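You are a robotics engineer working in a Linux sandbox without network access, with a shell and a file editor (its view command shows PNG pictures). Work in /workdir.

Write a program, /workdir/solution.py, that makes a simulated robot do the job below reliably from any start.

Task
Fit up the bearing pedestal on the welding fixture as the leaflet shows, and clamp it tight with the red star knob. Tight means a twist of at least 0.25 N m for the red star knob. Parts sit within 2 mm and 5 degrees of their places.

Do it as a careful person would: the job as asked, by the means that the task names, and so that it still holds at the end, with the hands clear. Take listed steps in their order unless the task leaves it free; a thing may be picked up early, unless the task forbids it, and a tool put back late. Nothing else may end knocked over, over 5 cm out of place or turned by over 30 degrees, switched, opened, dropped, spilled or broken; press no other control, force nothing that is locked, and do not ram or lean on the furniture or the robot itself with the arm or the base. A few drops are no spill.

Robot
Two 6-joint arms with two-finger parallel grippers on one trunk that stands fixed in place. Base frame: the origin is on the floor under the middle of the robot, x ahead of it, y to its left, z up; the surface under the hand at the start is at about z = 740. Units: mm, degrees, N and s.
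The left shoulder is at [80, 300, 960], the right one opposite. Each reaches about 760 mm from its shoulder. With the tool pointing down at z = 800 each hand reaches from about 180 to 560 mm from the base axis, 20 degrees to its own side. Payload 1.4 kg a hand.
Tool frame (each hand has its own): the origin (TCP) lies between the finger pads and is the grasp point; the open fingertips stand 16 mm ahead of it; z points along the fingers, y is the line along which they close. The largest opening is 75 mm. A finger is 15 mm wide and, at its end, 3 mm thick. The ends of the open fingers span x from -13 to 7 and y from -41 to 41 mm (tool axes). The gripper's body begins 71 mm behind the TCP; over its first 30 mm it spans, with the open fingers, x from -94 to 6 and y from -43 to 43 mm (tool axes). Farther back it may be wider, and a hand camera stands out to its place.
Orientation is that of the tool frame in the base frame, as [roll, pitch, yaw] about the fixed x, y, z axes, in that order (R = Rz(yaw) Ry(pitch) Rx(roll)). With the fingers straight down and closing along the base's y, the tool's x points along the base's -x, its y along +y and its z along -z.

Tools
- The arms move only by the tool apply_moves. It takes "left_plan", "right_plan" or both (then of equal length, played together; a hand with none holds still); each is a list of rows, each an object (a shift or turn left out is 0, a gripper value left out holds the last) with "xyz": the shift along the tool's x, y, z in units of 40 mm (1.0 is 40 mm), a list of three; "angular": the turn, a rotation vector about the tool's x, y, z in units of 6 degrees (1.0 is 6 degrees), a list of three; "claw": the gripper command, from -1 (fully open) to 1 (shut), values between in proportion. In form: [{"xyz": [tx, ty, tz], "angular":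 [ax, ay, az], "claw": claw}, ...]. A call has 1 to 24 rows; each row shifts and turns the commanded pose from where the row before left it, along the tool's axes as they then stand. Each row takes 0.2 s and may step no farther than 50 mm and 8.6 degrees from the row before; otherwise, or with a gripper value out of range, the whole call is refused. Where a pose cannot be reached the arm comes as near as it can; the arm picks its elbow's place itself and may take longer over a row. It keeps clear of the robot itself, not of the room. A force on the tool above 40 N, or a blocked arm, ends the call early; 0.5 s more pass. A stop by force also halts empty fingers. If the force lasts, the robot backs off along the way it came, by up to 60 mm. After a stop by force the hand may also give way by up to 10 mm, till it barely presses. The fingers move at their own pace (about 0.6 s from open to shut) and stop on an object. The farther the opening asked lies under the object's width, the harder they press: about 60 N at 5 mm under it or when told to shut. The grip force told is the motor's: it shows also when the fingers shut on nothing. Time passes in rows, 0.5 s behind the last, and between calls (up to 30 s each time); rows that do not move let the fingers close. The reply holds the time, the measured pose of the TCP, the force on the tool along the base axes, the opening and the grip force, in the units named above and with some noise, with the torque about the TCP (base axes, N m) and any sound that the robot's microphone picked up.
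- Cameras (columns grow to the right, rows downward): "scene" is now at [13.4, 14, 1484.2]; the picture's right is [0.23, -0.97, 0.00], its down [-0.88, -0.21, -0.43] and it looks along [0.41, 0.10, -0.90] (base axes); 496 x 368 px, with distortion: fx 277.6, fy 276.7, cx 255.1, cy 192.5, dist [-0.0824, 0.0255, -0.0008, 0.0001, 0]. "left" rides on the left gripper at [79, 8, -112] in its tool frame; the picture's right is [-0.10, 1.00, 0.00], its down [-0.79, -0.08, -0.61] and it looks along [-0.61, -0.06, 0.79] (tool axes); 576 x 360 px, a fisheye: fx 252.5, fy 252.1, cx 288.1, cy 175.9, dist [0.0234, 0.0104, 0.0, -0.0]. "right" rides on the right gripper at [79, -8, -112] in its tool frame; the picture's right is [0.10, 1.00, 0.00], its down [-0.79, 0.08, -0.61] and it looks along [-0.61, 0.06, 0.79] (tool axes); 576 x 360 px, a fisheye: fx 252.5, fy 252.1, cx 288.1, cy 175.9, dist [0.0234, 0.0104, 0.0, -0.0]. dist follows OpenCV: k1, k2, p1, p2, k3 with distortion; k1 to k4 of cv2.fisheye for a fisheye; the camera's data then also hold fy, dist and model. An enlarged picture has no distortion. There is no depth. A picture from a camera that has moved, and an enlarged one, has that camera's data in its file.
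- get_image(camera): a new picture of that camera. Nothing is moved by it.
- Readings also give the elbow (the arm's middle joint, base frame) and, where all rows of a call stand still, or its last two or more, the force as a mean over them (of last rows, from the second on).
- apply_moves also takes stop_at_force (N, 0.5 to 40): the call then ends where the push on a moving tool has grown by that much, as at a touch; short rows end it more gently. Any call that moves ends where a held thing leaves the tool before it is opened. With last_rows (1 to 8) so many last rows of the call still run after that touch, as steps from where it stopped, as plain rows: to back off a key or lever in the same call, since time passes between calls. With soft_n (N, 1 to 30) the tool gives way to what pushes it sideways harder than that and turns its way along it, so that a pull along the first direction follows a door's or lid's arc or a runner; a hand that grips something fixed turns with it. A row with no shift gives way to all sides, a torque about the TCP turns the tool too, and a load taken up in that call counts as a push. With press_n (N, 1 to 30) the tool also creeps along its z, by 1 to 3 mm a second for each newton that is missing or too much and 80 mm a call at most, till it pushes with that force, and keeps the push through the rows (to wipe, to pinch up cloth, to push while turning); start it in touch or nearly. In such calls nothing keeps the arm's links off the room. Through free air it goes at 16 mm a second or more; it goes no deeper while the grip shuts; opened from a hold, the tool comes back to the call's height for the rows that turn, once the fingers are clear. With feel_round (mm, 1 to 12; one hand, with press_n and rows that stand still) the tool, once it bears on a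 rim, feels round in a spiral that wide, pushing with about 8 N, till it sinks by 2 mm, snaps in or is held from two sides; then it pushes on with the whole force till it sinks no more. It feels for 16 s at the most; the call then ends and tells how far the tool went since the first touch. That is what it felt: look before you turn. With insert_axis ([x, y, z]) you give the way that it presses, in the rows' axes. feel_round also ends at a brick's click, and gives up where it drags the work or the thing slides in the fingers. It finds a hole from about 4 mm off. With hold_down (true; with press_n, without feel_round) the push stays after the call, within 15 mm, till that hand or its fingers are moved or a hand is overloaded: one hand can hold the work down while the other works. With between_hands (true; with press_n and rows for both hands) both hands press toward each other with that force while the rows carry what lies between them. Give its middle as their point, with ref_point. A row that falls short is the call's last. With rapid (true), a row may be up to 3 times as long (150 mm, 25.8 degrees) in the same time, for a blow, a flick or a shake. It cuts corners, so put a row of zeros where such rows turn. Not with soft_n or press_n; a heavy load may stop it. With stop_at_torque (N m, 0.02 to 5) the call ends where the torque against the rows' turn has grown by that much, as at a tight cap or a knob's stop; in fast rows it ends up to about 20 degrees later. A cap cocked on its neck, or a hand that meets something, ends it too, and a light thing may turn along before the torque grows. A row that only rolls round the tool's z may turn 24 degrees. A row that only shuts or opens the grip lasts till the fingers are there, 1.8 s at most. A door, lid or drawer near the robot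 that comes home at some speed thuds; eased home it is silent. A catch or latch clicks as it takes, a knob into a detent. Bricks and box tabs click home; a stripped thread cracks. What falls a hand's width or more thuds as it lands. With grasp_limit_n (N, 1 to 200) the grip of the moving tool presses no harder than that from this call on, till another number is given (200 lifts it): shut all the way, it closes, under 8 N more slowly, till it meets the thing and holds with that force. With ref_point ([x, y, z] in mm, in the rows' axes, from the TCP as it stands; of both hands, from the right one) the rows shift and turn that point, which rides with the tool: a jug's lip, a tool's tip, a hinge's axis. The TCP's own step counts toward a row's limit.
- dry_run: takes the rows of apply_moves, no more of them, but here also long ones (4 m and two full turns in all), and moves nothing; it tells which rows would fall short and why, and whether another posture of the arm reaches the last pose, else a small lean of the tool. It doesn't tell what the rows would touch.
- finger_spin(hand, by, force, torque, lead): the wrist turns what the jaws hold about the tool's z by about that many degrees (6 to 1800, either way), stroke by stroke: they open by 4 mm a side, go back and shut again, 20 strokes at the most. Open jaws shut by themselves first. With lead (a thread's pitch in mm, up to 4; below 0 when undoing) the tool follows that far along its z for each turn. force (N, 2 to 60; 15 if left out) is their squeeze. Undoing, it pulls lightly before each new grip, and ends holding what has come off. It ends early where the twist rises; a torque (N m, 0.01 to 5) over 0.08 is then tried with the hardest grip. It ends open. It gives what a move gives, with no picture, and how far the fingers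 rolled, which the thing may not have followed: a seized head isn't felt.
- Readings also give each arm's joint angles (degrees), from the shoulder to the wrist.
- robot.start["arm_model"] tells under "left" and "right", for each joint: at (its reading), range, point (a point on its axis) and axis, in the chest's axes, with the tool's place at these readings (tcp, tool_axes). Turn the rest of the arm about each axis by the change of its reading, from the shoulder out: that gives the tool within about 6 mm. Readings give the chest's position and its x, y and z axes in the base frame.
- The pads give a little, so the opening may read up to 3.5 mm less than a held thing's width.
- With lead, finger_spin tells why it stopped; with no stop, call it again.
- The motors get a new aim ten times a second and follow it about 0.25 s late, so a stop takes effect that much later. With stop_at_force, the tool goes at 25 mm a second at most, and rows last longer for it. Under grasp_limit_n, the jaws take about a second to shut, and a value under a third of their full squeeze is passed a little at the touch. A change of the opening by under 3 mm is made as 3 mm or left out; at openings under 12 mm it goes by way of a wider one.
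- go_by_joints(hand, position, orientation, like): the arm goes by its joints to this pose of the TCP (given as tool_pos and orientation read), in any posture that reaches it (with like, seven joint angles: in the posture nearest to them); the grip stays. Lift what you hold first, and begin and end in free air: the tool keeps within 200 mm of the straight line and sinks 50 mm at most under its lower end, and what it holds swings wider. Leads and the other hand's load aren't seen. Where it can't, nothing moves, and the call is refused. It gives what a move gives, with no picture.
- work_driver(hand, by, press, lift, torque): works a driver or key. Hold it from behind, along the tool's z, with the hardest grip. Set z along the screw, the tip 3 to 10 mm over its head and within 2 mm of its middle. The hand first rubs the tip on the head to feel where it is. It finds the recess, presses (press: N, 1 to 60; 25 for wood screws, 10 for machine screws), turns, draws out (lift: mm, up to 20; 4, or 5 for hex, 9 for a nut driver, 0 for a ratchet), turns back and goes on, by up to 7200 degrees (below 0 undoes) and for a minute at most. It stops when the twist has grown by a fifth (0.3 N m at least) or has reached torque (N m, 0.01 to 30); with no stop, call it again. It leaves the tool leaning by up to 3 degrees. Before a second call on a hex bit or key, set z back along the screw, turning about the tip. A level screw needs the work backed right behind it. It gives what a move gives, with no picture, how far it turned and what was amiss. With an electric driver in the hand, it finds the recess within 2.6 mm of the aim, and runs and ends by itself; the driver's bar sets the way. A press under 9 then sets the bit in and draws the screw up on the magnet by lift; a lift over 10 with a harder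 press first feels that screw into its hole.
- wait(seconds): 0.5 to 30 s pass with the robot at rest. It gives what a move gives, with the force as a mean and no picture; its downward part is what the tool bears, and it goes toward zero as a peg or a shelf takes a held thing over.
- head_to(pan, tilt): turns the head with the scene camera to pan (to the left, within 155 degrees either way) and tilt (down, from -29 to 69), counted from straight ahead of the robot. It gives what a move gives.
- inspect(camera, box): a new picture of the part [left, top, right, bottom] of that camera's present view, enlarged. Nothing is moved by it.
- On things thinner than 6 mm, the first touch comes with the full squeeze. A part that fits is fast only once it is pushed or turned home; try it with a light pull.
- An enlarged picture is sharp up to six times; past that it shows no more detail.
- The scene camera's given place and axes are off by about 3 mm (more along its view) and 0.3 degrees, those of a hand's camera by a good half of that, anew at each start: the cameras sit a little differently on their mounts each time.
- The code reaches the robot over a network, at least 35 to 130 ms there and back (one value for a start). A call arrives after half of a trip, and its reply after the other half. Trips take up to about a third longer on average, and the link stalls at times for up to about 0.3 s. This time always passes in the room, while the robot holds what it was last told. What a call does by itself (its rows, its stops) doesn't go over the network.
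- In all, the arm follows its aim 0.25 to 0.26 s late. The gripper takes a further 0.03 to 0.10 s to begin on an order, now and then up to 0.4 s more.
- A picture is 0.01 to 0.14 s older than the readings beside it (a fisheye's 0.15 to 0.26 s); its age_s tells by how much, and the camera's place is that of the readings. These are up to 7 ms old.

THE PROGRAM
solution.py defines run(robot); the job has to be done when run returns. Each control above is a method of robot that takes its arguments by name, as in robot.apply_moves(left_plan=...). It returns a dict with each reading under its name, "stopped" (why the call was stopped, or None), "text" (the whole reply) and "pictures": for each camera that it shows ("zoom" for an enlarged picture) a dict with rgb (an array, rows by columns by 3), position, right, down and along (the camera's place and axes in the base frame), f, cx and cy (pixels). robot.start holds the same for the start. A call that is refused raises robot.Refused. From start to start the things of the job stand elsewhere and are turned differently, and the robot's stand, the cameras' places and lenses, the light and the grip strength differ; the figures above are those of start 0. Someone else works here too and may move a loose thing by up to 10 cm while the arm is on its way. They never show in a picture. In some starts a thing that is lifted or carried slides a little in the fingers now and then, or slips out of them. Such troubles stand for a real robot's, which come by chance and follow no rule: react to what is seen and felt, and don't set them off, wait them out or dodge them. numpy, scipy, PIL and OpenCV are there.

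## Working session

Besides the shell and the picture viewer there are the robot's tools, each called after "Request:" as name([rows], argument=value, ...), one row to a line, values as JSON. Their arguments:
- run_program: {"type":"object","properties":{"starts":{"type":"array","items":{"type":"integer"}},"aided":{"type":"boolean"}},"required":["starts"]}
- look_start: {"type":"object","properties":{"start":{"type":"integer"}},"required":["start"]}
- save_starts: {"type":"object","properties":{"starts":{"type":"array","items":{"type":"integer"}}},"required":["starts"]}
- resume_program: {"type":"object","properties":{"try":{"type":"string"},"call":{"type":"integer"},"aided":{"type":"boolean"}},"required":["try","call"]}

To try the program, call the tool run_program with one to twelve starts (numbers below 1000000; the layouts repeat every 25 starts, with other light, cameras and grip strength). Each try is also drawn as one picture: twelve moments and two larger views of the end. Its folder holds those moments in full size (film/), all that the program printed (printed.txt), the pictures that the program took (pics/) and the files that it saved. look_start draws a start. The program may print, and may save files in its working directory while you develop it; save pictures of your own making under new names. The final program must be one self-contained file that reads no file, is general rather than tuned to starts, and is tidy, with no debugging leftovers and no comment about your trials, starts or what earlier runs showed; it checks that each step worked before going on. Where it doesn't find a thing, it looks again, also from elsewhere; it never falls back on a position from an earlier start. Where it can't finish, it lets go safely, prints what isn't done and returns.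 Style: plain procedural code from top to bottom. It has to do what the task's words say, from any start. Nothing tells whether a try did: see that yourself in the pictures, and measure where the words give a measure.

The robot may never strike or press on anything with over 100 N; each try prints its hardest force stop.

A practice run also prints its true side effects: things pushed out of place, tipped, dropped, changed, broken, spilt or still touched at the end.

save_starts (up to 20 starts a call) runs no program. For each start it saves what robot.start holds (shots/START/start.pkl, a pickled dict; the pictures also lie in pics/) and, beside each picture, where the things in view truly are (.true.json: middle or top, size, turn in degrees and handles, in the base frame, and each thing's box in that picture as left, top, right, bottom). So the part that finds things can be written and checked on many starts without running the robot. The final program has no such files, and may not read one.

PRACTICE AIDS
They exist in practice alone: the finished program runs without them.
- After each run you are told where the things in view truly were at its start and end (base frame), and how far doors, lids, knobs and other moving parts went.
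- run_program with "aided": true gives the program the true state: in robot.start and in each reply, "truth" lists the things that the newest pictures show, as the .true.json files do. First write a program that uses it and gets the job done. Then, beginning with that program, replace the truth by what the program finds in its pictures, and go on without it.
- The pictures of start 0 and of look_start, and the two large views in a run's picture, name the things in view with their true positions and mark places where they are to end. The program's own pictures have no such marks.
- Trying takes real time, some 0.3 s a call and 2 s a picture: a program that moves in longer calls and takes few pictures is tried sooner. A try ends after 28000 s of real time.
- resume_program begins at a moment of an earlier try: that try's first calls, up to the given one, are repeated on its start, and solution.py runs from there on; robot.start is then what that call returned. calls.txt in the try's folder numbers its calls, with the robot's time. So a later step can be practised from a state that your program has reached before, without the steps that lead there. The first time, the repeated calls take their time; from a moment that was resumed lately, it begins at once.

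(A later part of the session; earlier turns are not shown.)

```bash
cd /workdir; cat build.sh; wc -l dev/*.py; cat dev/head.py dev/geo.py
```

```text
#!/bin/bash
cd /workdir/dev; for f in head geo edge models kin track find plan move job; do cat $f.py; echo; echo; done | cat -s > /tmp/sol.py
python3 - <<'P'
import re
s=''.join(open(f'/workdir/dev/{f}.py').read().rstrip()+'\n\n\n' for f in 'head geo edge models kin track find plan move job'.split()).strip()+'\n'
open('/workdir/solution.py','w').write(s)
P
if [ -n "$1" ]; then cat dbg.py "$1" >> /workdir/solution.py; fi
python3 -c "import ast;ast.parse(open('/workdir/solution.py').read())"
   39 dev/base.py
   39 dev/dbg.py
  265 dev/edge.py
   70 dev/find.py
   97 dev/geo.py
    1 dev/head.py
  186 dev/job.py
   99 dev/kin.py
   17 dev/layouts.py
   11 dev/lib.py
   42 dev/meas.py
   80 dev/models.py
   17 dev/mont.py
  162 dev/move.py
  178 dev/plan.py
  129 dev/track.py
    8 dev/vm.py
 1440 total
"""Fits up the bearing pedestal on the welding fixture and clamps it with the star knob."""
import functools

import cv2
import numpy as np
from scipy.spatial.transform import Rotation

# ---------------------------------------------------------------- poses


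def turn(vector):
    """Rotation matrix of a rotation vector in degrees."""
    return cv2.Rodrigues(np.radians(np.array(vector, float)))[0]


def turn_vector(R):
    return Rotation.from_matrix(R).as_rotvec(degrees=True)


def pose(p=(0, 0, 0), R=np.eye(3)):
    T = np.eye(4)
    T[:3, :3] = R
    T[:3, 3] = p
    return T


def flat_pose(x, y, z, yaw=0.0):
    return pose((x, y, z), turn((0, 0, yaw)))


def inv(T):
    return pose(-T[:3, :3].T @ T[:3, 3], T[:3, :3].T)


def carry(T, points):
    return np.asarray(points, float) @ T[:3, :3].T + T[:3, 3]


def nudged(T, step):
    """T shifted (mm) and turned (degrees) along and about its own axes."""
    return T @ pose(step[:3], turn(step[3:]))


def shifted(T, step):
    """T shifted and turned about its origin along the outer axes."""
    return pose(T[:3, 3] + step[:3], turn(step[3:]) @ T[:3, :3])


def raised(T, height):
    return pose((0, 0, height)) @ T


def gap(A, B):
    """Shift and turn from A to B in the outer frame."""
    return np.r_[B[:3, 3] - A[:3, 3], turn_vector(B[:3, :3] @ A[:3, :3].T)]


def yaw_of(T):
    return np.degrees(np.arctan2(T[1, 0], T[0, 0]))


def lean_of(T):
    return np.degrees(np.arccos(np.clip(T[2, 2], -1, 1)))


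def unit(v):
    return v / (np.linalg.norm(v, axis=-1, keepdims=True) + 1e-12)


norm = np.linalg.norm

# ---------------------------------------------------------------- cameras


def camera_pose(pic):
    u, _, vt = np.linalg.svd(np.column_stack([pic["right"], pic["down"], pic["along"]]))
    return pose(pic["position"], u @ vt)


def project(pic, P):
    """Pixels of points given in the camera's frame."""
    model = pic.get("model")
    if model == "fisheye":
        k = pic["dist"]
        r = np.hypot(P[..., 0], P[..., 1]) + 1e-9
        a = np.arctan2(r, P[..., 2])
        scale = a * (1 + k[0] * a**2 + k[1] * a**4 + k[2] * a**6 + k[3] * a**8) / r
        x, y = P[..., 0] * scale, P[..., 1] * scale
    else:
        z = np.maximum(P[..., 2], 1e-3)
        x, y = P[..., 0] / z, P[..., 1] / z
        if model == "radial":
            k1, k2, p1, p2, k3 = pic["dist"]
            s = np.minimum(x * x + y * y, 4.0)
            g = 1 + k1 * s + k2 * s**2 + k3 * s**3
            x, y = (x * g + 2 * p1 * x * y + p2 * (s + 2 * x * x),
                    y * g + 2 * p2 * x * y + p1 * (s + 2 * y * y))
    return np.stack([pic["f"] * x + pic["cx"], pic.get("fy", pic["f"]) * y + pic["cy"]], -1)
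```

```bash
cd /workdir; cat dev/models.py dev/kin.py
```

```text
# ---------------------------------------------------------------- the things
# Each has its origin in the middle of its underside, x along its length and z up.
# The fixture's origin lies in its top face, with y pointing away from the robot.

TABLE = 740.0
STUD_TOP = 106.8
UPRIGHT = pose(R=turn((90, 0, 0)))


def star(lobe_at, lobe, core, n=120):
    a = np.arange(n) * 2 * np.pi / n
    b = (a + np.pi / 6) % (np.pi / 3) - np.pi / 6
    chord = lobe**2 - (lobe_at * np.sin(b)) ** 2
    r = np.maximum(np.where(chord > 0, lobe_at * np.cos(b) + np.sqrt(np.abs(chord)), 0), core)
    return np.column_stack([r * np.cos(a), r * np.sin(a)])


GRID = [circle(8.3, x, y) for x in (-100, -50, 0, 50, 100) for y in (-50, 0, 50) if x or y]
FIXTURE = [prism(oblong(250, 149.6), -32, 0, GRID, bores=False, rims=(0, 1)),
           prism(circle(22.1), 0, 10), prism(circle(4.85, n=36), 10, STUD_TOP, rims=(0, 1))]
PIN = [prism(circle(7.8), 0, 16.6, rims=(1, 0)), prism(circle(12), 16.6, 26.3),
       prism(circle(6), 26.3, 39, rims=(1, 0)), prism(circle(6), 39, 44, narrowed=circle(3.5), rims=(0, 1))]
FOOT = [prism(oblong(128, 58), 0, 6, [circle(7.2), circle(6.5, 50), circle(6.5, -50)]
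              + [oblong(17.2, 7.2, x, y) for x in (-33, 33) for y in (-18, 18)])]
SIDE_PLATE = [prism(mirrored([(25, 5.5), (25, 0), (41, 0), (41, 5.5), (48, 5.5), (40, 53.5), (30.55, 53.5),
                              (30.55, 29.3), (23.45, 29.3), (23.45, 53.5), (13, 53.5), (13, 59)]),
                    -3, 3, frame=UPRIGHT)]
WEB = [prism(mirrored([(14.5, 0), (14.5, 24.7), (21.5, 24.7), (21.5, 0), (29, 0), (29, 48)]), -3, 3, frame=UPRIGHT)]
TOP = [prism(oblong(80, 58), 0, 6, [circle(10.3), oblong(27.1, 7, 0, 18), oblong(27.1, 7, 0, -18)])]
BOSS = [prism(circle(10), 0, 5.3, rims=(1, 0)), prism(circle(17), 5.3, 20.2),
        prism(circle(17), 20.2, 20.8, [circle(6.2)], circle(16.4), rims=(0, 1), bores=False)]
PAD = [prism(circle(20), 0, 9.3), prism(circle(20), 9.3, 9.9, [circle(6.2)], circle(19.4), rims=(0, 1), bores=False)]
KNOB = [prism(circle(11), 0, 13.3, rims=(1, 0)), prism(star(16.1, 7.2, 16.3), 13.3, 24.5),
        prism(star(16.1, 7.2, 16.3), 24.5, 26, [circle(6.95)], star(16.1, 5.7, 14.8), rims=(0, 1), bores=False)]
RACK = [prism(oblong(120, 180), 0, 18.8, [oblong(98.8, 7.5, 0, 23), oblong(98.8, 7.5, 0, 69),
                                          oblong(61, 7.5, 0, -23), oblong(61, 7.5, 0, -69)], bores=False, rims=(0, 1))]
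REST = [prism(oblong(100, 170), 0, 8, rims=(0, 1))] + [prism(oblong(10, 158, x), 8, 20, rims=(0, 1)) for x in (-31, 31)]
PIN_HOLDER = [prism(oblong(110, 50), 0, 22, [circle(8.7, -28.5), circle(8.7, 28.5)], bores=False)]
TIP_HOLDER = [prism(oblong(60, 60), 0, 15), prism(circle(5.5), 15, 49, narrowed=circle(4))]
TRAY = [prism(oblong(100, 80), 0, 28)]

# What stands fixed on the bench with the fixture: its lugs, the welding gun and the leaning leaflets.
FITTINGS = ([prism(oblong(296, 26), -35, -22), prism(oblong(330, 80, -735, -90), -35, 120)]
            + [prism(oblong(1040, 300, -305, 338 + 12 * k), -35, 28 * k - 7) for k in range(10)])

# Colours as log red/green, log green/blue and log brightness against the table, with their spread.
BLACK = (-0.02, -0.07, -0.95), (0.10, 0.10, 0.30)
STEEL = (-0.06, -0.09, -0.45), (0.05, 0.06, 0.40)
GREY = (-0.02, -0.04, -0.80), (0.06, 0.07, 0.55)
WOOD = (0.15, 0.22, -0.10), (0.07, 0.09, 0.40)
BRASS = (0.23, 0.85, -0.45), (0.13, 0.35, 1.00)
COPPER = (0.45, 0.38, -0.50), (0.15, 0.17, 0.80)
RED = (0.75, 0.03, -0.70), (0.22, 0.13, 0.60)
YELLOW = (0.17, 1.05, 0.10), (0.12, 0.35, 0.60)

# Name: model, colour, and the turn about z after which it looks the same (0 if it is round).
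THINGS = {
    "fixture": (FIXTURE, BLACK, 180), "rack": (RACK, WOOD, 360), "rest": (REST, STEEL, 360),
    "pin holder": (PIN_HOLDER, WOOD, 180), "tip holder": (TIP_HOLDER, WOOD, 90), "tray": (TRAY, YELLOW, 180),
    "first pin": (PIN, BRASS, 0), "second pin": (PIN, BRASS, 0), "foot plate": (FOOT, STEEL, 180),
    "first side plate": (SIDE_PLATE, STEEL, 180), "second side plate": (SIDE_PLATE, STEEL, 180),
    "first web": (WEB, STEEL, 180), "second web": (WEB, STEEL, 180), "top plate": (TOP, STEEL, 180),
    "boss": (BOSS, GREY, 0), "pad": (PAD, COPPER, 0), "knob": (KNOB, RED, 60),
}
MODEL, COLOUR, PERIOD = ({name: row[k] for name, row in THINGS.items()} for k in range(3))

# Where the plates wait, in their holders' frames.
HOMES = {
    "rack": {"first side plate": pose((0, 69, 5)), "second side plate": pose((0, 23, 5)),
             "first web": pose((0, -23, 5)), "second web": pose((0, -69, 5))},
    "rest": {"foot plate": pose((0, -48, 20)), "top plate": pose((0, 48, 20))},
}

# The leaflet's steps in their order, with each part's seat in the fixture's frame.
SEATS = {
    "first pin": pose((-50, 0, -16.6)), "second pin": pose((50, 0, -16.6)), "foot plate": pose((0, 0, 10)),
    "first side plate": pose((0, 18, 10.5)), "second side plate": pose((0, -18, 10.5)),
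    "first web": flat_pose(-27, 0, 16, 90), "second web": flat_pose(27, 0, 16, 90),
    "top plate": pose((0, 0, 64)), "boss": pose((0, 0, 64.7)), "pad": pose((0, 0, 85.7)), "knob": pose((0, 0, 95.7)),
}
# ---------------------------------------------------------------- the arms

SIDE = {"left": 1.0, "right": -1.0}
UPPER_ARM, FOREARM, ELBOW_BEND, WRIST_LINK = 264.0, 252.2, 13.74, 74.0
WRIST_TO_TCP = np.array([44.0, 0.0, 166.7])
JOINT_LOW = np.array([-148.0, -88.0, 2.0, -88.0, 2.0, -118.0])
JOINT_HIGH = np.array([173.0, 118.0, 175.0, 88.0, 178.0, 118.0])
DOWN = np.diag([-1.0, 1.0, -1.0])


def tool_pose(p, yaw=0.0, tilt=0.0):
    """Fingers down and closing level, swung by tilt towards the heading yaw."""
    return pose(p, turn((0, 0, yaw)) @ turn((0, -tilt, 0)) @ DOWN)


def tipped(hand, T, angle):
    """Poses (..., 4, 4) tipped about their origins, so that what points down swings away from the shoulder."""
    out = T[..., :3, 3] - (60.0, 300.0 * SIDE[hand], 0.0)
    turns = unit(np.cross(out, (0, 0, 1))) * np.asarray(angle)[..., None]
    R = Rotation.from_rotvec(turns.reshape(-1, 3), degrees=True).as_matrix().reshape(*turns.shape, 3)
    T = np.array(np.broadcast_to(T, (*turns.shape[:-1], 4, 4)))
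    T[..., :3, :3] = R @ T[..., :3, :3]
    return T


def joints_for(hand, T, offsets=0.0):
    """Joint readings for tool poses (..., 4, 4), and how many degrees they keep from their limits."""
    R, side = T[..., :3, :3], SIDE[hand]
    wrist = T[..., :3, 3] - R @ WRIST_TO_TCP - (60.0, 300.0 * side, 960.0)
    swing = np.arctan2(wrist[..., 1], wrist[..., 0])
    out = np.stack([np.cos(swing), np.sin(swing), 0 * swing], -1)
    left = np.stack([-np.sin(swing), np.cos(swing), 0 * swing], -1)
    z = R[..., 2]
    pitch = np.pi - np.arctan2((z * out).sum(-1), -z[..., 2])
    lean = np.arcsin(np.clip((z * left).sum(-1), -1, 1))
    roll = np.arctan2(-(R[..., 0] * left).sum(-1), (R[..., 1] * left).sum(-1))
    r = np.hypot(wrist[..., 0], wrist[..., 1]) - 20.0 - WRIST_LINK * np.sin(pitch)
    h = wrist[..., 2] - WRIST_LINK * np.cos(pitch)
    c = (r * r + h * h - UPPER_ARM**2 - FOREARM**2) / (2 * UPPER_ARM * FOREARM)
    bend = np.arccos(np.clip(c, -1, 0.985))
    shoulder = np.arctan2(r, h) - np.arctan2(FOREARM * np.sin(bend), UPPER_ARM + FOREARM * np.cos(bend))
    q = np.degrees(np.stack([-side * swing, shoulder, bend, pitch - shoulder - bend, side * lean, side * roll], -1))
    q += np.subtract((0, 0, ELBOW_BEND, -ELBOW_BEND, 90, 0), offsets)
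    room = np.minimum(q - JOINT_LOW, JOINT_HIGH - q).min(-1)
    return q, np.minimum(room, np.degrees(bend) - 13 - 200 * np.maximum(c - 0.985, 0))


def tool_at(hand, q):
    """The tool's pose at these joint angles."""
    side = SIDE[hand]
    links = [((60, 300 * side, 960), (0, 0, -side), q[0]), ((20, 0, 0), (0, 1, 0), q[1]),
             ((0, 0, UPPER_ARM), (0, 1, 0), q[2] - ELBOW_BEND), ((0, 0, FOREARM), (0, 1, 0), q[3] + ELBOW_BEND),
             ((0, 0, WRIST_LINK), (-side, 0, 0), q[4] - 90), ((0, 0, 0), (0, 0, -side), q[5])]
    T = np.eye(4)
    for shift, axis, angle in links:
        T = T @ pose(shift, turn(np.multiply(axis, angle)))
    return T @ pose(WRIST_TO_TCP)


# ---------------------------------------------------------------- the gripper, in the tool's frame

# Sections of a finger from its tip back: z, the span in x, and the span in y outside the opening.
FINGER = np.array([[16, -4.2, 6.1, 0.0, 2.7], [12, -7.7, 6.4, 0.0, 3.3], [2, -16.5, 6.6, 0.0, 5.0],
                   [-10, -27.8, 6.4, 0.8, 7.2], [-25, -40.9, 6.8, 1.6, 12.9], [-42, -56.1, 6.9, 2.6, 20.0],
                   [-56, -92.0, 8.0, 3.0, 25.0]])
# Boxes round the carriage, the body, the camera's stalk, the camera and the wrist: x, y and z spans.
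HAND_BOXES = [((-96, 11), (-63, 63), (-87, -56)), ((-75, -13), (-31, 31), (-150, -87)),
              ((-13, 70), (-14, 14), (-126, -110)), ((69, 97), (-22, 22), (-131, -102)),
              ((-135, 0), (-50, 50), (-240, -150))]
CARRIAGE = [prism(oblong(103, 124, -42.5), -85, -58)]


def fingers(opening):
    solids = []
    for side in (1, -1):
        cuts = [np.column_stack([[x0, x1, x1, x0], side * (opening / 2 + np.array([y0, y0, y1, y1]))])[::side]
                for _, x0, x1, y0, y1 in FINGER]
        solids += [prism(cuts[k + 1], FINGER[k + 1, 0], FINGER[k, 0], narrowed=cuts[k], rims=(0, k == 0))
                   for k in range(len(cuts) - 1)]
    return solids


def finger_section(z):
    return [np.interp(-z, -FINGER[:, 0], column) for column in FINGER.T[1:]]


@functools.cache
def hand_points(opening):
    """Points all over the gripper, for testing what it would touch."""
    points = []
    for z in np.arange(16, -57, -4):
        x0, x1, y0, y1 = finger_section(z)
        points += [(x, side * (opening / 2 + y), z)
                   for x in np.linspace(x0, x1, int((x1 - x0) / 8) + 3) for y in (y0, y1) for side in (1, -1)]
    for box, spacing in zip(HAND_BOXES, (7.5, 12, 10, 10, 25)):
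        axes = [np.linspace(a, b, int((b - a) / spacing) + 2) for a, b in box]
        block = np.stack(np.meshgrid(*axes), -1).reshape(-1, 3)
        points += list(block[((block == block.min(0)) | (block == block.max(0)))[:, [0, 2]].any(1)])
    return np.array(points, np.float32)
```

```bash
cd /workdir; cat dev/track.py dev/edge.py
```

```text
# ---------------------------------------------------------------- keeping track
# One Kalman filter holds where the things are and how each arm's readings err: the set of its
# base, the offsets of its joints, and a small rest that changes as it moves. The fixture, as
# the scene camera first shows it, defines the frame.

BASE_DOUBT = [9, 7, 5, 0.7, 0.7, 0.9]
JOINT_DOUBT = [0.8, 0.8, 1.0, 2.5, 2.5, 3.0]
REST_DOUBT = np.array([0.8, 0.8, 0.8, 0.2, 0.2, 0.2])
BACKLASH = np.array([0.155, 0.05, 0.015, 0.03, 0.1, 0.055])
FIT_DOUBT = np.diag([0.12, 0.12, 0.12, 0.08, 0.08, 0.08]) ** 2
SLOT = {hand: slice(18 * k, 18 * k + 18) for k, hand in enumerate(SIDE)}
SLOT.update({name: slice(36 + 6 * k, 42 + 6 * k) for k, name in enumerate(THINGS)})

arms = {}
where = {}
doubt = np.zeros((36 + 6 * len(THINGS),) * 2)


def set_doubt(name, spread):
    doubt[SLOT[name]] = doubt[:, SLOT[name]] = 0
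    doubt[SLOT[name], SLOT[name]] = spread


def roundly(name, spread):
    """The covariance without the turn that does not show on a round thing."""
    keep = np.r_[np.ones(5), PERIOD[name] > 0]
    return spread * np.outer(keep, keep)


def believe(name, T, spread):
    """Notes a thing's pose: in the tool's frame while a hand holds it."""
    where[name] = T
    set_doubt(name, roundly(name, spread))


def reading_in(reply, hand):
    return pose(reply[hand + "_tool_pos"], Rotation.from_euler("xyz", reply[hand + "_orientation"], degrees=True).as_matrix())


def begin_tracking(start):
    where.clear()
    for hand in SIDE:
        reading = reading_in(start, hand)
        mount = inv(reading) @ camera_pose(start["pictures"][hand])
        arms[hand] = dict(joints=joints_for(hand, reading)[0], error=np.zeros(18), mount=mount,
                          lens=start["pictures"][hand], holds=None, parked=False, aim=None, slack=np.zeros(6))
        set_doubt(hand, np.diag(np.r_[BASE_DOUBT, JOINT_DOUBT, REST_DOUBT]) ** 2)
    take_in(start)


def take_in(reply, ways=None):
    """Notes a reply's readings; ways holds the joint readings that a hand was led through."""
    for hand, arm in arms.items():
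        q = joints_for(hand, reading_in(reply, hand))[0]
        way = (ways or {}).get(hand, [q])
        for step in np.diff([arm["joints"], *(way + (q - way[-1]))], axis=0):
            arm["slack"] = np.clip(arm["slack"] - step, -BACKLASH, BACKLASH)
        kept = np.exp(-norm(q - arm["joints"]) / 40 - 0.03)
        rest = slice(SLOT[hand].stop - 6, SLOT[hand].stop)
        arm["error"][12:] *= kept
        doubt[rest] *= kept
        doubt[:, rest] *= kept
        doubt[rest, rest] += np.diag((1 - kept**2) * REST_DOUBT**2)
        arm.update(joints=q, opening=reply[hand + "_opening"],
                   force=np.array(reply.get(hand + "_mean force", reply[hand + "_ft_force"])))


def base_error(hand, error):
    shoulder = pose((60, 300 * SIDE[hand], 960))
    return nudged(shoulder, error[:6]) @ inv(shoulder)


def true_tool(hand, q=None, error=None):
    """Where the tool truly is at these joint readings; by default at the present ones."""
    q = arms[hand]["joints"] + arms[hand]["slack"] if q is None else q
    error = arms[hand]["error"] if error is None else error
    return nudged(base_error(hand, error) @ tool_at(hand, q + error[6:12]), error[12:])


def joints_to_reach(hand, T):
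    """Joint readings that truly bring the tool to these poses, and their room to the limits."""
    error = arms[hand]["error"]
    return joints_for(hand, inv(base_error(hand, error)) @ T @ inv(nudged(np.eye(4), error[12:])), error[6:12])


def true_camera(hand, error=None):
    return true_tool(hand, error=error) @ arms[hand]["mount"]


def place_of(name):
    for hand, arm in arms.items():
        if arm["holds"] == name:
            return true_tool(hand) @ where[name]
    return where[name]


def solids_except(*names):
    return [solid for name in where if name not in names for solid in placed(MODEL[name], place_of(name))]


def observe(hand, name, pics, upset=None):
    """Fits a thing in a hand camera's pictures and updates the filter. Tells the share of its edges found.

    upset is the covariance of a move that the thing may have made since it was last seen."""
    arm, eye = arms[hand], true_camera(hand)
    guess = inv(eye) @ place_of(name)
    H = np.zeros((6, len(doubt)))
    H[:, SLOT[name]] = np.eye(6)
    if arm["holds"] != name:
        H[:, SLOT[hand]] = np.transpose([100 * step_between(guess, inv(true_camera(hand, arm["error"] + d)) @ where[name])
                                         for d in 0.01 * np.eye(18)])
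    spread = H @ doubt @ H.T + FIT_DOUBT
    screens = placed(solids_except(name), inv(eye)) + placed(fingers(arm["opening"]) + CARRIAGE, inv(arm["mount"]))
    seen_as, info, share = locate(pics, MODEL[name], guess, spread, screens)
    if upset is not None:
        again = locate(pics, MODEL[name], guess, spread + upset, screens)
        if again[2] > max(share + 0.02, 0.5):
            seen_as, info, share = again
            spread += upset
            doubt[SLOT[name], SLOT[name]] += upset
    if share > 0.5:
        gain = doubt @ H.T @ np.linalg.inv(spread)
        change = gain @ step_between(guess, seen_as)
        doubt[:] -= gain @ (spread - np.linalg.inv(np.linalg.inv(spread) + info)) @ gain.T
        for other in arms:
            arms[other]["error"] += change[SLOT[other]]
        for other in where:
            where[other] = nudged(where[other], change[SLOT[other]])
    return share
# ---------------------------------------------------------------- solids
# A model is a list of prisms. A prism holds its edges, with the normals of the
# two faces that meet there, and a raster of its cross-section for hiding.

RASTER = 4.0


def circle(r, x=0.0, y=0.0, n=48):
    a = np.arange(n) * 2 * np.pi / n
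    return np.column_stack([x + r * np.cos(a), y + r * np.sin(a)])


def oblong(w, d, x=0.0, y=0.0):
    return np.array([[-w, -d], [w, -d], [w, d], [-w, d]]) / 2 + (x, y)


def mirrored(half):
    """Closed outline from its right half, listed from the bottom up."""
    half = np.array(half, float)
    return np.vstack([half, half[::-1] * (-1, 1)])


def prism(outline, z0, z1, holes=(), narrowed=None, frame=np.eye(4), rims=(1, 1), bores=True):
    core = outline if narrowed is None else narrowed
    edges = []
    for k, loop in enumerate([outline] + [h[::-1] for h in holes]):
        n = len(loop)
        low = np.column_stack([loop, np.full(n, z0)])
        top = np.column_stack([loop if k else core, np.full(n, z1)])
        side = unit(np.cross(np.roll(low, -1, 0) - low, top - low))
        before = np.roll(side, 1, 0)
        up = np.tile([0.0, 0.0, 1.0], (n, 1))
        sharp = np.ones((n, 1))
        if rims[1]:
            edges.append(np.hstack([top, np.roll(top, -1, 0), side, up, sharp]))
        if k == 0 or bores:
            if rims[0]:
                edges.append(np.hstack([low, np.roll(low, -1, 0), side, -up, sharp]))
            edges.append(np.hstack([low, top, side, before, (side * before).sum(1, keepdims=True) < 0.3]))
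    e = np.vstack(edges)
    R = frame[:3, :3]
    e = np.hstack([carry(frame, e[:, :3]), carry(frame, e[:, 3:6]), e[:, 6:9] @ R.T, e[:, 9:12] @ R.T, e[:, 12:]])
    lo, hi = core.min(0), core.max(0)
    section = np.zeros(np.ceil((hi - lo) * RASTER).astype(int)[::-1] + 2, np.uint8)
    cv2.fillPoly(section, [np.round((p - lo) * RASTER).astype(np.int32) for p in [core, *holes]], 1)
    section = cv2.erode(section, np.ones((3, 3)), borderValue=0)
    return dict(edges=e, into=inv(frame), lo=np.r_[lo, z0] + 0.15, hi=np.r_[hi, z1] - 0.15, section=section)


def placed(model, T):
    """The model moved by T."""
    R = T[:3, :3]
    moved = []
    for s in model:
        e = s["edges"]
        e = np.hstack([carry(T, e[:, :3]), carry(T, e[:, 3:6]), e[:, 6:9] @ R.T, e[:, 9:12] @ R.T, e[:, 12:]])
        moved.append(dict(s, edges=e, into=s["into"] @ inv(T)))
    return moved


def inside(solid, q):
    """Whether points, given in the solid's own frame, lie in its cross-section."""
    cell = np.round((q[..., :2] - solid["lo"][:2] + 0.15) * RASTER).astype(int)
    h, w = solid["section"].shape
    return solid["section"][np.clip(cell[..., 1], 0, h - 1), np.clip(cell[..., 0], 0, w - 1)] > 0


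def hidden(solids, eye, points):
    out = np.zeros(len(points), bool)
    for s in solids:
        p = carry(s["into"], points)
        d = carry(s["into"], eye) - p + 1e-9
        a, b = (s["lo"] - p) / d, (s["hi"] - p) / d
        near = np.maximum(np.minimum(a, b).max(1), 0.0)
        far = np.minimum(np.maximum(a, b).min(1), 1.0)
        k = np.flatnonzero((near < far) & ~out)
        if len(k):
            t = near[k, None] + (far - near)[k, None] * np.linspace(0, 1, 20)
            out[k] = inside(s, p[k, None] + t[..., None] * d[k, None]).any(1)
    return out


def visible_edges(pic, model, seen_as, screens=(), spacing=5.0, margin=3):
    """Points on the model's visible edges, with the edges' directions.

    seen_as is the model's pose in the camera's frame; screens are solids in that frame."""
    eye = inv(seen_as)[:3, 3]
    e = np.vstack([s["edges"] for s in model])
    view = unit(eye - (e[:, :3] + e[:, 3:6]) / 2)
    f1, f2 = (view * e[:, 6:9]).sum(1), (view * e[:, 9:12]).sum(1)
    ids = np.flatnonzero(np.where(e[:, 12] > 0, np.maximum(f1, f2) > 0, f1 * f2 < 0))
    a, b = e[ids, :3], e[ids, 3:6]
    length = norm(project(pic, carry(seen_as, a)) - project(pic, carry(seen_as, b)), axis=1)
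    total = np.cumsum(np.minimum(length, 1500))
    at = np.arange(spacing / 2, total[-1], spacing)
    k = np.searchsorted(total, at)
    part = 1 - (total[k] - at) / np.minimum(length, 1500)[k]
    points, along = a[k] + part[:, None] * (b - a)[k], unit(b - a)[k]
    P = carry(seen_as, points)
    uv = project(pic, P)
    h, w = pic["rgb"].shape[:2]
    ok = (P[:, 2] > 10) & (uv > margin).all(1) & (uv < (w - 1 - margin, h - 1 - margin)).all(1)
    ok[ok] = ~hidden(model, eye, points[ok])
    ok[ok] = ~hidden(screens, np.zeros(3), P[ok])
    return points[ok], along[ok], ids[k][ok], part[ok]


# ---------------------------------------------------------------- fitting models to pictures


def tones(pic, blur):
    """The picture, smoothed, on a scale where dark and bright edges count alike."""
    if ("tones", blur) not in pic:
        pic["tones", blur] = cv2.GaussianBlur(np.sqrt(pic["rgb"].astype(np.float32) + 6), (0, 0), blur)
    return pic["tones", blur]


def across(pic, seen_as, points, along):
    uv = project(pic, carry(seen_as, points))
    t = unit(project(pic, carry(seen_as, points + 0.1 * along)) - uv)
    return uv, np.column_stack([-t[:, 1], t[:, 0]])


def edge_profile(pic, uv, normal, reach, blur=0.8):
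    """Strength of the step in tone at each whole pixel along the normals."""
    s = np.arange(-reach - 1, reach + 2, dtype=np.float32)
    tangent = normal[:, ::-1] * (1, -1)
    total = 0
    for side in (-2, 0, 2):
        at = ((uv + side * tangent)[:, None] + s[None, :, None] * normal[:, None]).astype(np.float32)
        total = total + cv2.remap(tones(pic, blur), at, None, cv2.INTER_LINEAR, borderMode=cv2.BORDER_REPLICATE)
    return norm(total[:, 2:] - total[:, :-2], axis=2) / 3


def nearest_edges(pic, uv, normal, reach, floor=0.35):
    """Offset to the likeliest picture edge along each normal, and its weight."""
    g = edge_profile(pic, uv, normal, reach + 1)
    left, mid, right = g[:, :-2], g[:, 1:-1], g[:, 2:]
    s = np.arange(-reach, reach + 1)
    peak = (mid >= left) & (mid > right) & (mid > floor)
    merit = peak * mid / (mid + 3 * floor) / (1 + (s / (0.6 * reach)) ** 2)
    i, k = np.arange(len(uv)), merit.argmax(1)
    bend = np.minimum(left[i, k] - 2 * mid[i, k] + right[i, k], -1e-6)
    offset = s[k] + np.clip(0.5 * (left[i, k] - right[i, k]) / bend, -0.5, 0.5)
    return offset, peak[i, k] * mid[i, k] / (mid[i, k] + 2 * floor)


def edge_maps(pic, slack):
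    """For eight directions: how surely an edge of that direction lies within slack pixels."""
    if "sharp maps" not in pic:
        t = tones(pic, 1.0)
        gx, gy = cv2.Sobel(t, -1, 1, 0) / 4, cv2.Sobel(t, -1, 0, 1) / 4
        xx, xy, yy = (gx * gx).sum(2), (gx * gy).sum(2), (gy * gy).sum(2)
        pic["sharp maps"] = []
        for a in np.arange(8) * np.pi / 8:
            c, s = float(np.cos(a)), float(np.sin(a))
            power = np.maximum(c * c * xx + 2 * c * s * xy + s * s * yy, 0)
            m = np.maximum(np.sqrt(power) - 2 * np.sqrt(np.maximum(xx + yy - power, 0)) - 0.25, 0)
            pic["sharp maps"].append(m / (m + 0.5))
    if ("maps", slack) not in pic:
        disc = cv2.getStructuringElement(cv2.MORPH_ELLIPSE, (2 * slack - 1, 2 * slack - 1))
        wide = [cv2.GaussianBlur(cv2.dilate(m, disc), (0, 0), 0.5 * slack + 0.3) for m in pic["sharp maps"]]
        pic["maps", slack] = np.array([m - 0.6 * cv2.blur(m, (8 * slack + 15, 8 * slack + 15)) for m in wide])
    return pic["maps", slack]


def edge_score(maps, uv, normal):
    """For each row of pixels, how well edges with these normals lie there."""
    way = np.round(np.arctan2(normal[..., 1], normal[..., 0]) * 8 / np.pi).astype(int) % 8
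    u, v = np.round(uv).astype(int).transpose(2, 0, 1)
    _, h, w = maps.shape
    seen = (u >= 0) & (u < w) & (v >= 0) & (v < h)
    return (maps[way, v.clip(0, h - 1), u.clip(0, w - 1)] * seen).mean(1)


def search(pic, model, guess, spread, screens=(), keep=3):
    """The poses near guess that best lay the model's edges on the picture's.

    spread is the guess's covariance along and about the model's axes."""
    points, along, _, _ = visible_edges(pic, model, guess, screens)
    if len(points) < 12:
        return [guess]
    points, along = points[::len(points) // 200 + 1], along[::len(points) // 200 + 1]
    uv, normal = across(pic, guess, points, along)
    root = np.linalg.cholesky(spread + 1e-8 * np.eye(6))
    wander = max(norm(project(pic, carry(nudged(guess, r), points)) - uv, axis=1).mean() for r in root.T)
    if wander < 1.5:
        return [guess]
    rng = np.random.default_rng(0)
    z = rng.normal(size=(int(np.clip(200 * wander, 600, 4000)), 6)) * 1.3
    z[0] = 0
    for slack in [s for s in (10, 6, 3) if s < wander * 0.7] + [2, 1]:
        x = z @ root.T
        R = guess[:3, :3] @ Rotation.from_rotvec(x[:, 3:], degrees=True).as_matrix()
        P = points @ R.transpose(0, 2, 1) + carry(guess, x[:, :3])[:, None]
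        at = project(pic, P)
        t = project(pic, P + 0.1 * along @ R.transpose(0, 2, 1)) - at
        score = edge_score(edge_maps(pic, slack), at, t[..., ::-1] * (-1, 1))
        order = np.argsort(0.003 * (z * z).sum(1) - score)
        best = []
        while len(order) and len(best) < 12:
            best.append(order[0])
            order = order[norm(at[order, ::10] - at[order[0], ::10], axis=2).mean(1) > 1.5 * slack]
        found = [nudged(guess, x[k]) for k in best[:keep]]
        sizes = rng.choice([0.3, 0.6, 1.2], size=(len(best), 120, 1)) * min(slack / wander, 0.6)
        sizes[:, 0] = 0
        z = (z[best][:, None] + sizes * rng.normal(size=(len(best), 120, 6))).reshape(-1, 6)
    return found


def step_between(A, B):
    """The step that nudges A into B."""
    D = inv(A) @ B
    return np.r_[D[:3, 3], turn_vector(D[:3, :3])]


def refine(pics, model, start, guess, spread, screens=(), reaches=(6, 4, 3, 2, 2)):
    """Fits the model to pictures taken from one place.

    Returns its pose, the information that the edges gave on it, and the share of its edges found."""
    S, prior = start, np.linalg.inv(spread + 1e-8 * np.eye(6))
    info, share = np.zeros((6, 6)), 0.0
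    for n, reach in enumerate(reaches):
        if n % 2 == 0:
            samples = [visible_edges(pic, model, S, screens, 4.0)[:2] for pic in pics]
        rows, misses, weights = [], [], []
        for pic, (points, along) in zip(pics, samples):
            if len(points):
                uv, normal = across(pic, S, points, along)
                offset, weight = nearest_edges(pic, uv, normal, reach)
                moved = [project(pic, carry(nudged(S, d), points)) - uv for d in 0.01 * np.eye(6)]
                rows.append(np.column_stack([(m * normal).sum(1) * 100 for m in moved]))
                misses.append(offset)
                weights.append(weight)
        if sum(map(len, misses)) < 12:
            return S, np.zeros((6, 6)), 0.0
        J, miss, weight = np.vstack(rows), np.concatenate(misses), np.concatenate(weights)
        pull, x = step_between(S, guess), np.zeros(6)
        for _ in range(6):
            w = weight / (1 + ((miss - J @ x) / (0.3 * reach)) ** 2) * min(1.0, 12 / np.sqrt(len(miss))) * 0.5
            info = (J.T * w) @ J
            x = np.linalg.solve(info + prior, (J.T * w) @ miss + prior @ pull)
        S = nudged(S, x)
        share = np.mean((weight > 0) & (np.abs(miss - J @ x) < 1.2))
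    return S, info, share


def locate(pics, model, guess, spread, screens=()):
    """Searches the first picture for the model and refines the best finds on all."""
    fits = [refine(pics, model, S, guess, spread, screens) for S in search(pics[0], model, guess, spread, screens)]
    prior = np.linalg.inv(spread + 1e-8 * np.eye(6))
    return max(fits, key=lambda f: f[2] - 0.004 * step_between(guess, f[0]) @ prior @ step_between(guess, f[0]))


def adjoint(T):
    """Turns a step in the frame T into the same step in the outer frame."""
    R, (x, y, z) = T[:3, :3], T[:3, 3]
    lever = np.radians([[0, -z, y], [z, 0, -x], [-y, x, 0]])
    return np.block([[R, lever @ R], [np.zeros((3, 3)), R]])


def spread_of(shift, angle, about=np.eye(4)):
    """Covariance of a pose that may be off by these shifts and angles in the frame about."""
    A = adjoint(about) * np.r_[np.broadcast_to(shift, 3), np.broadcast_to(angle, 3)]
    return A @ A.T
```

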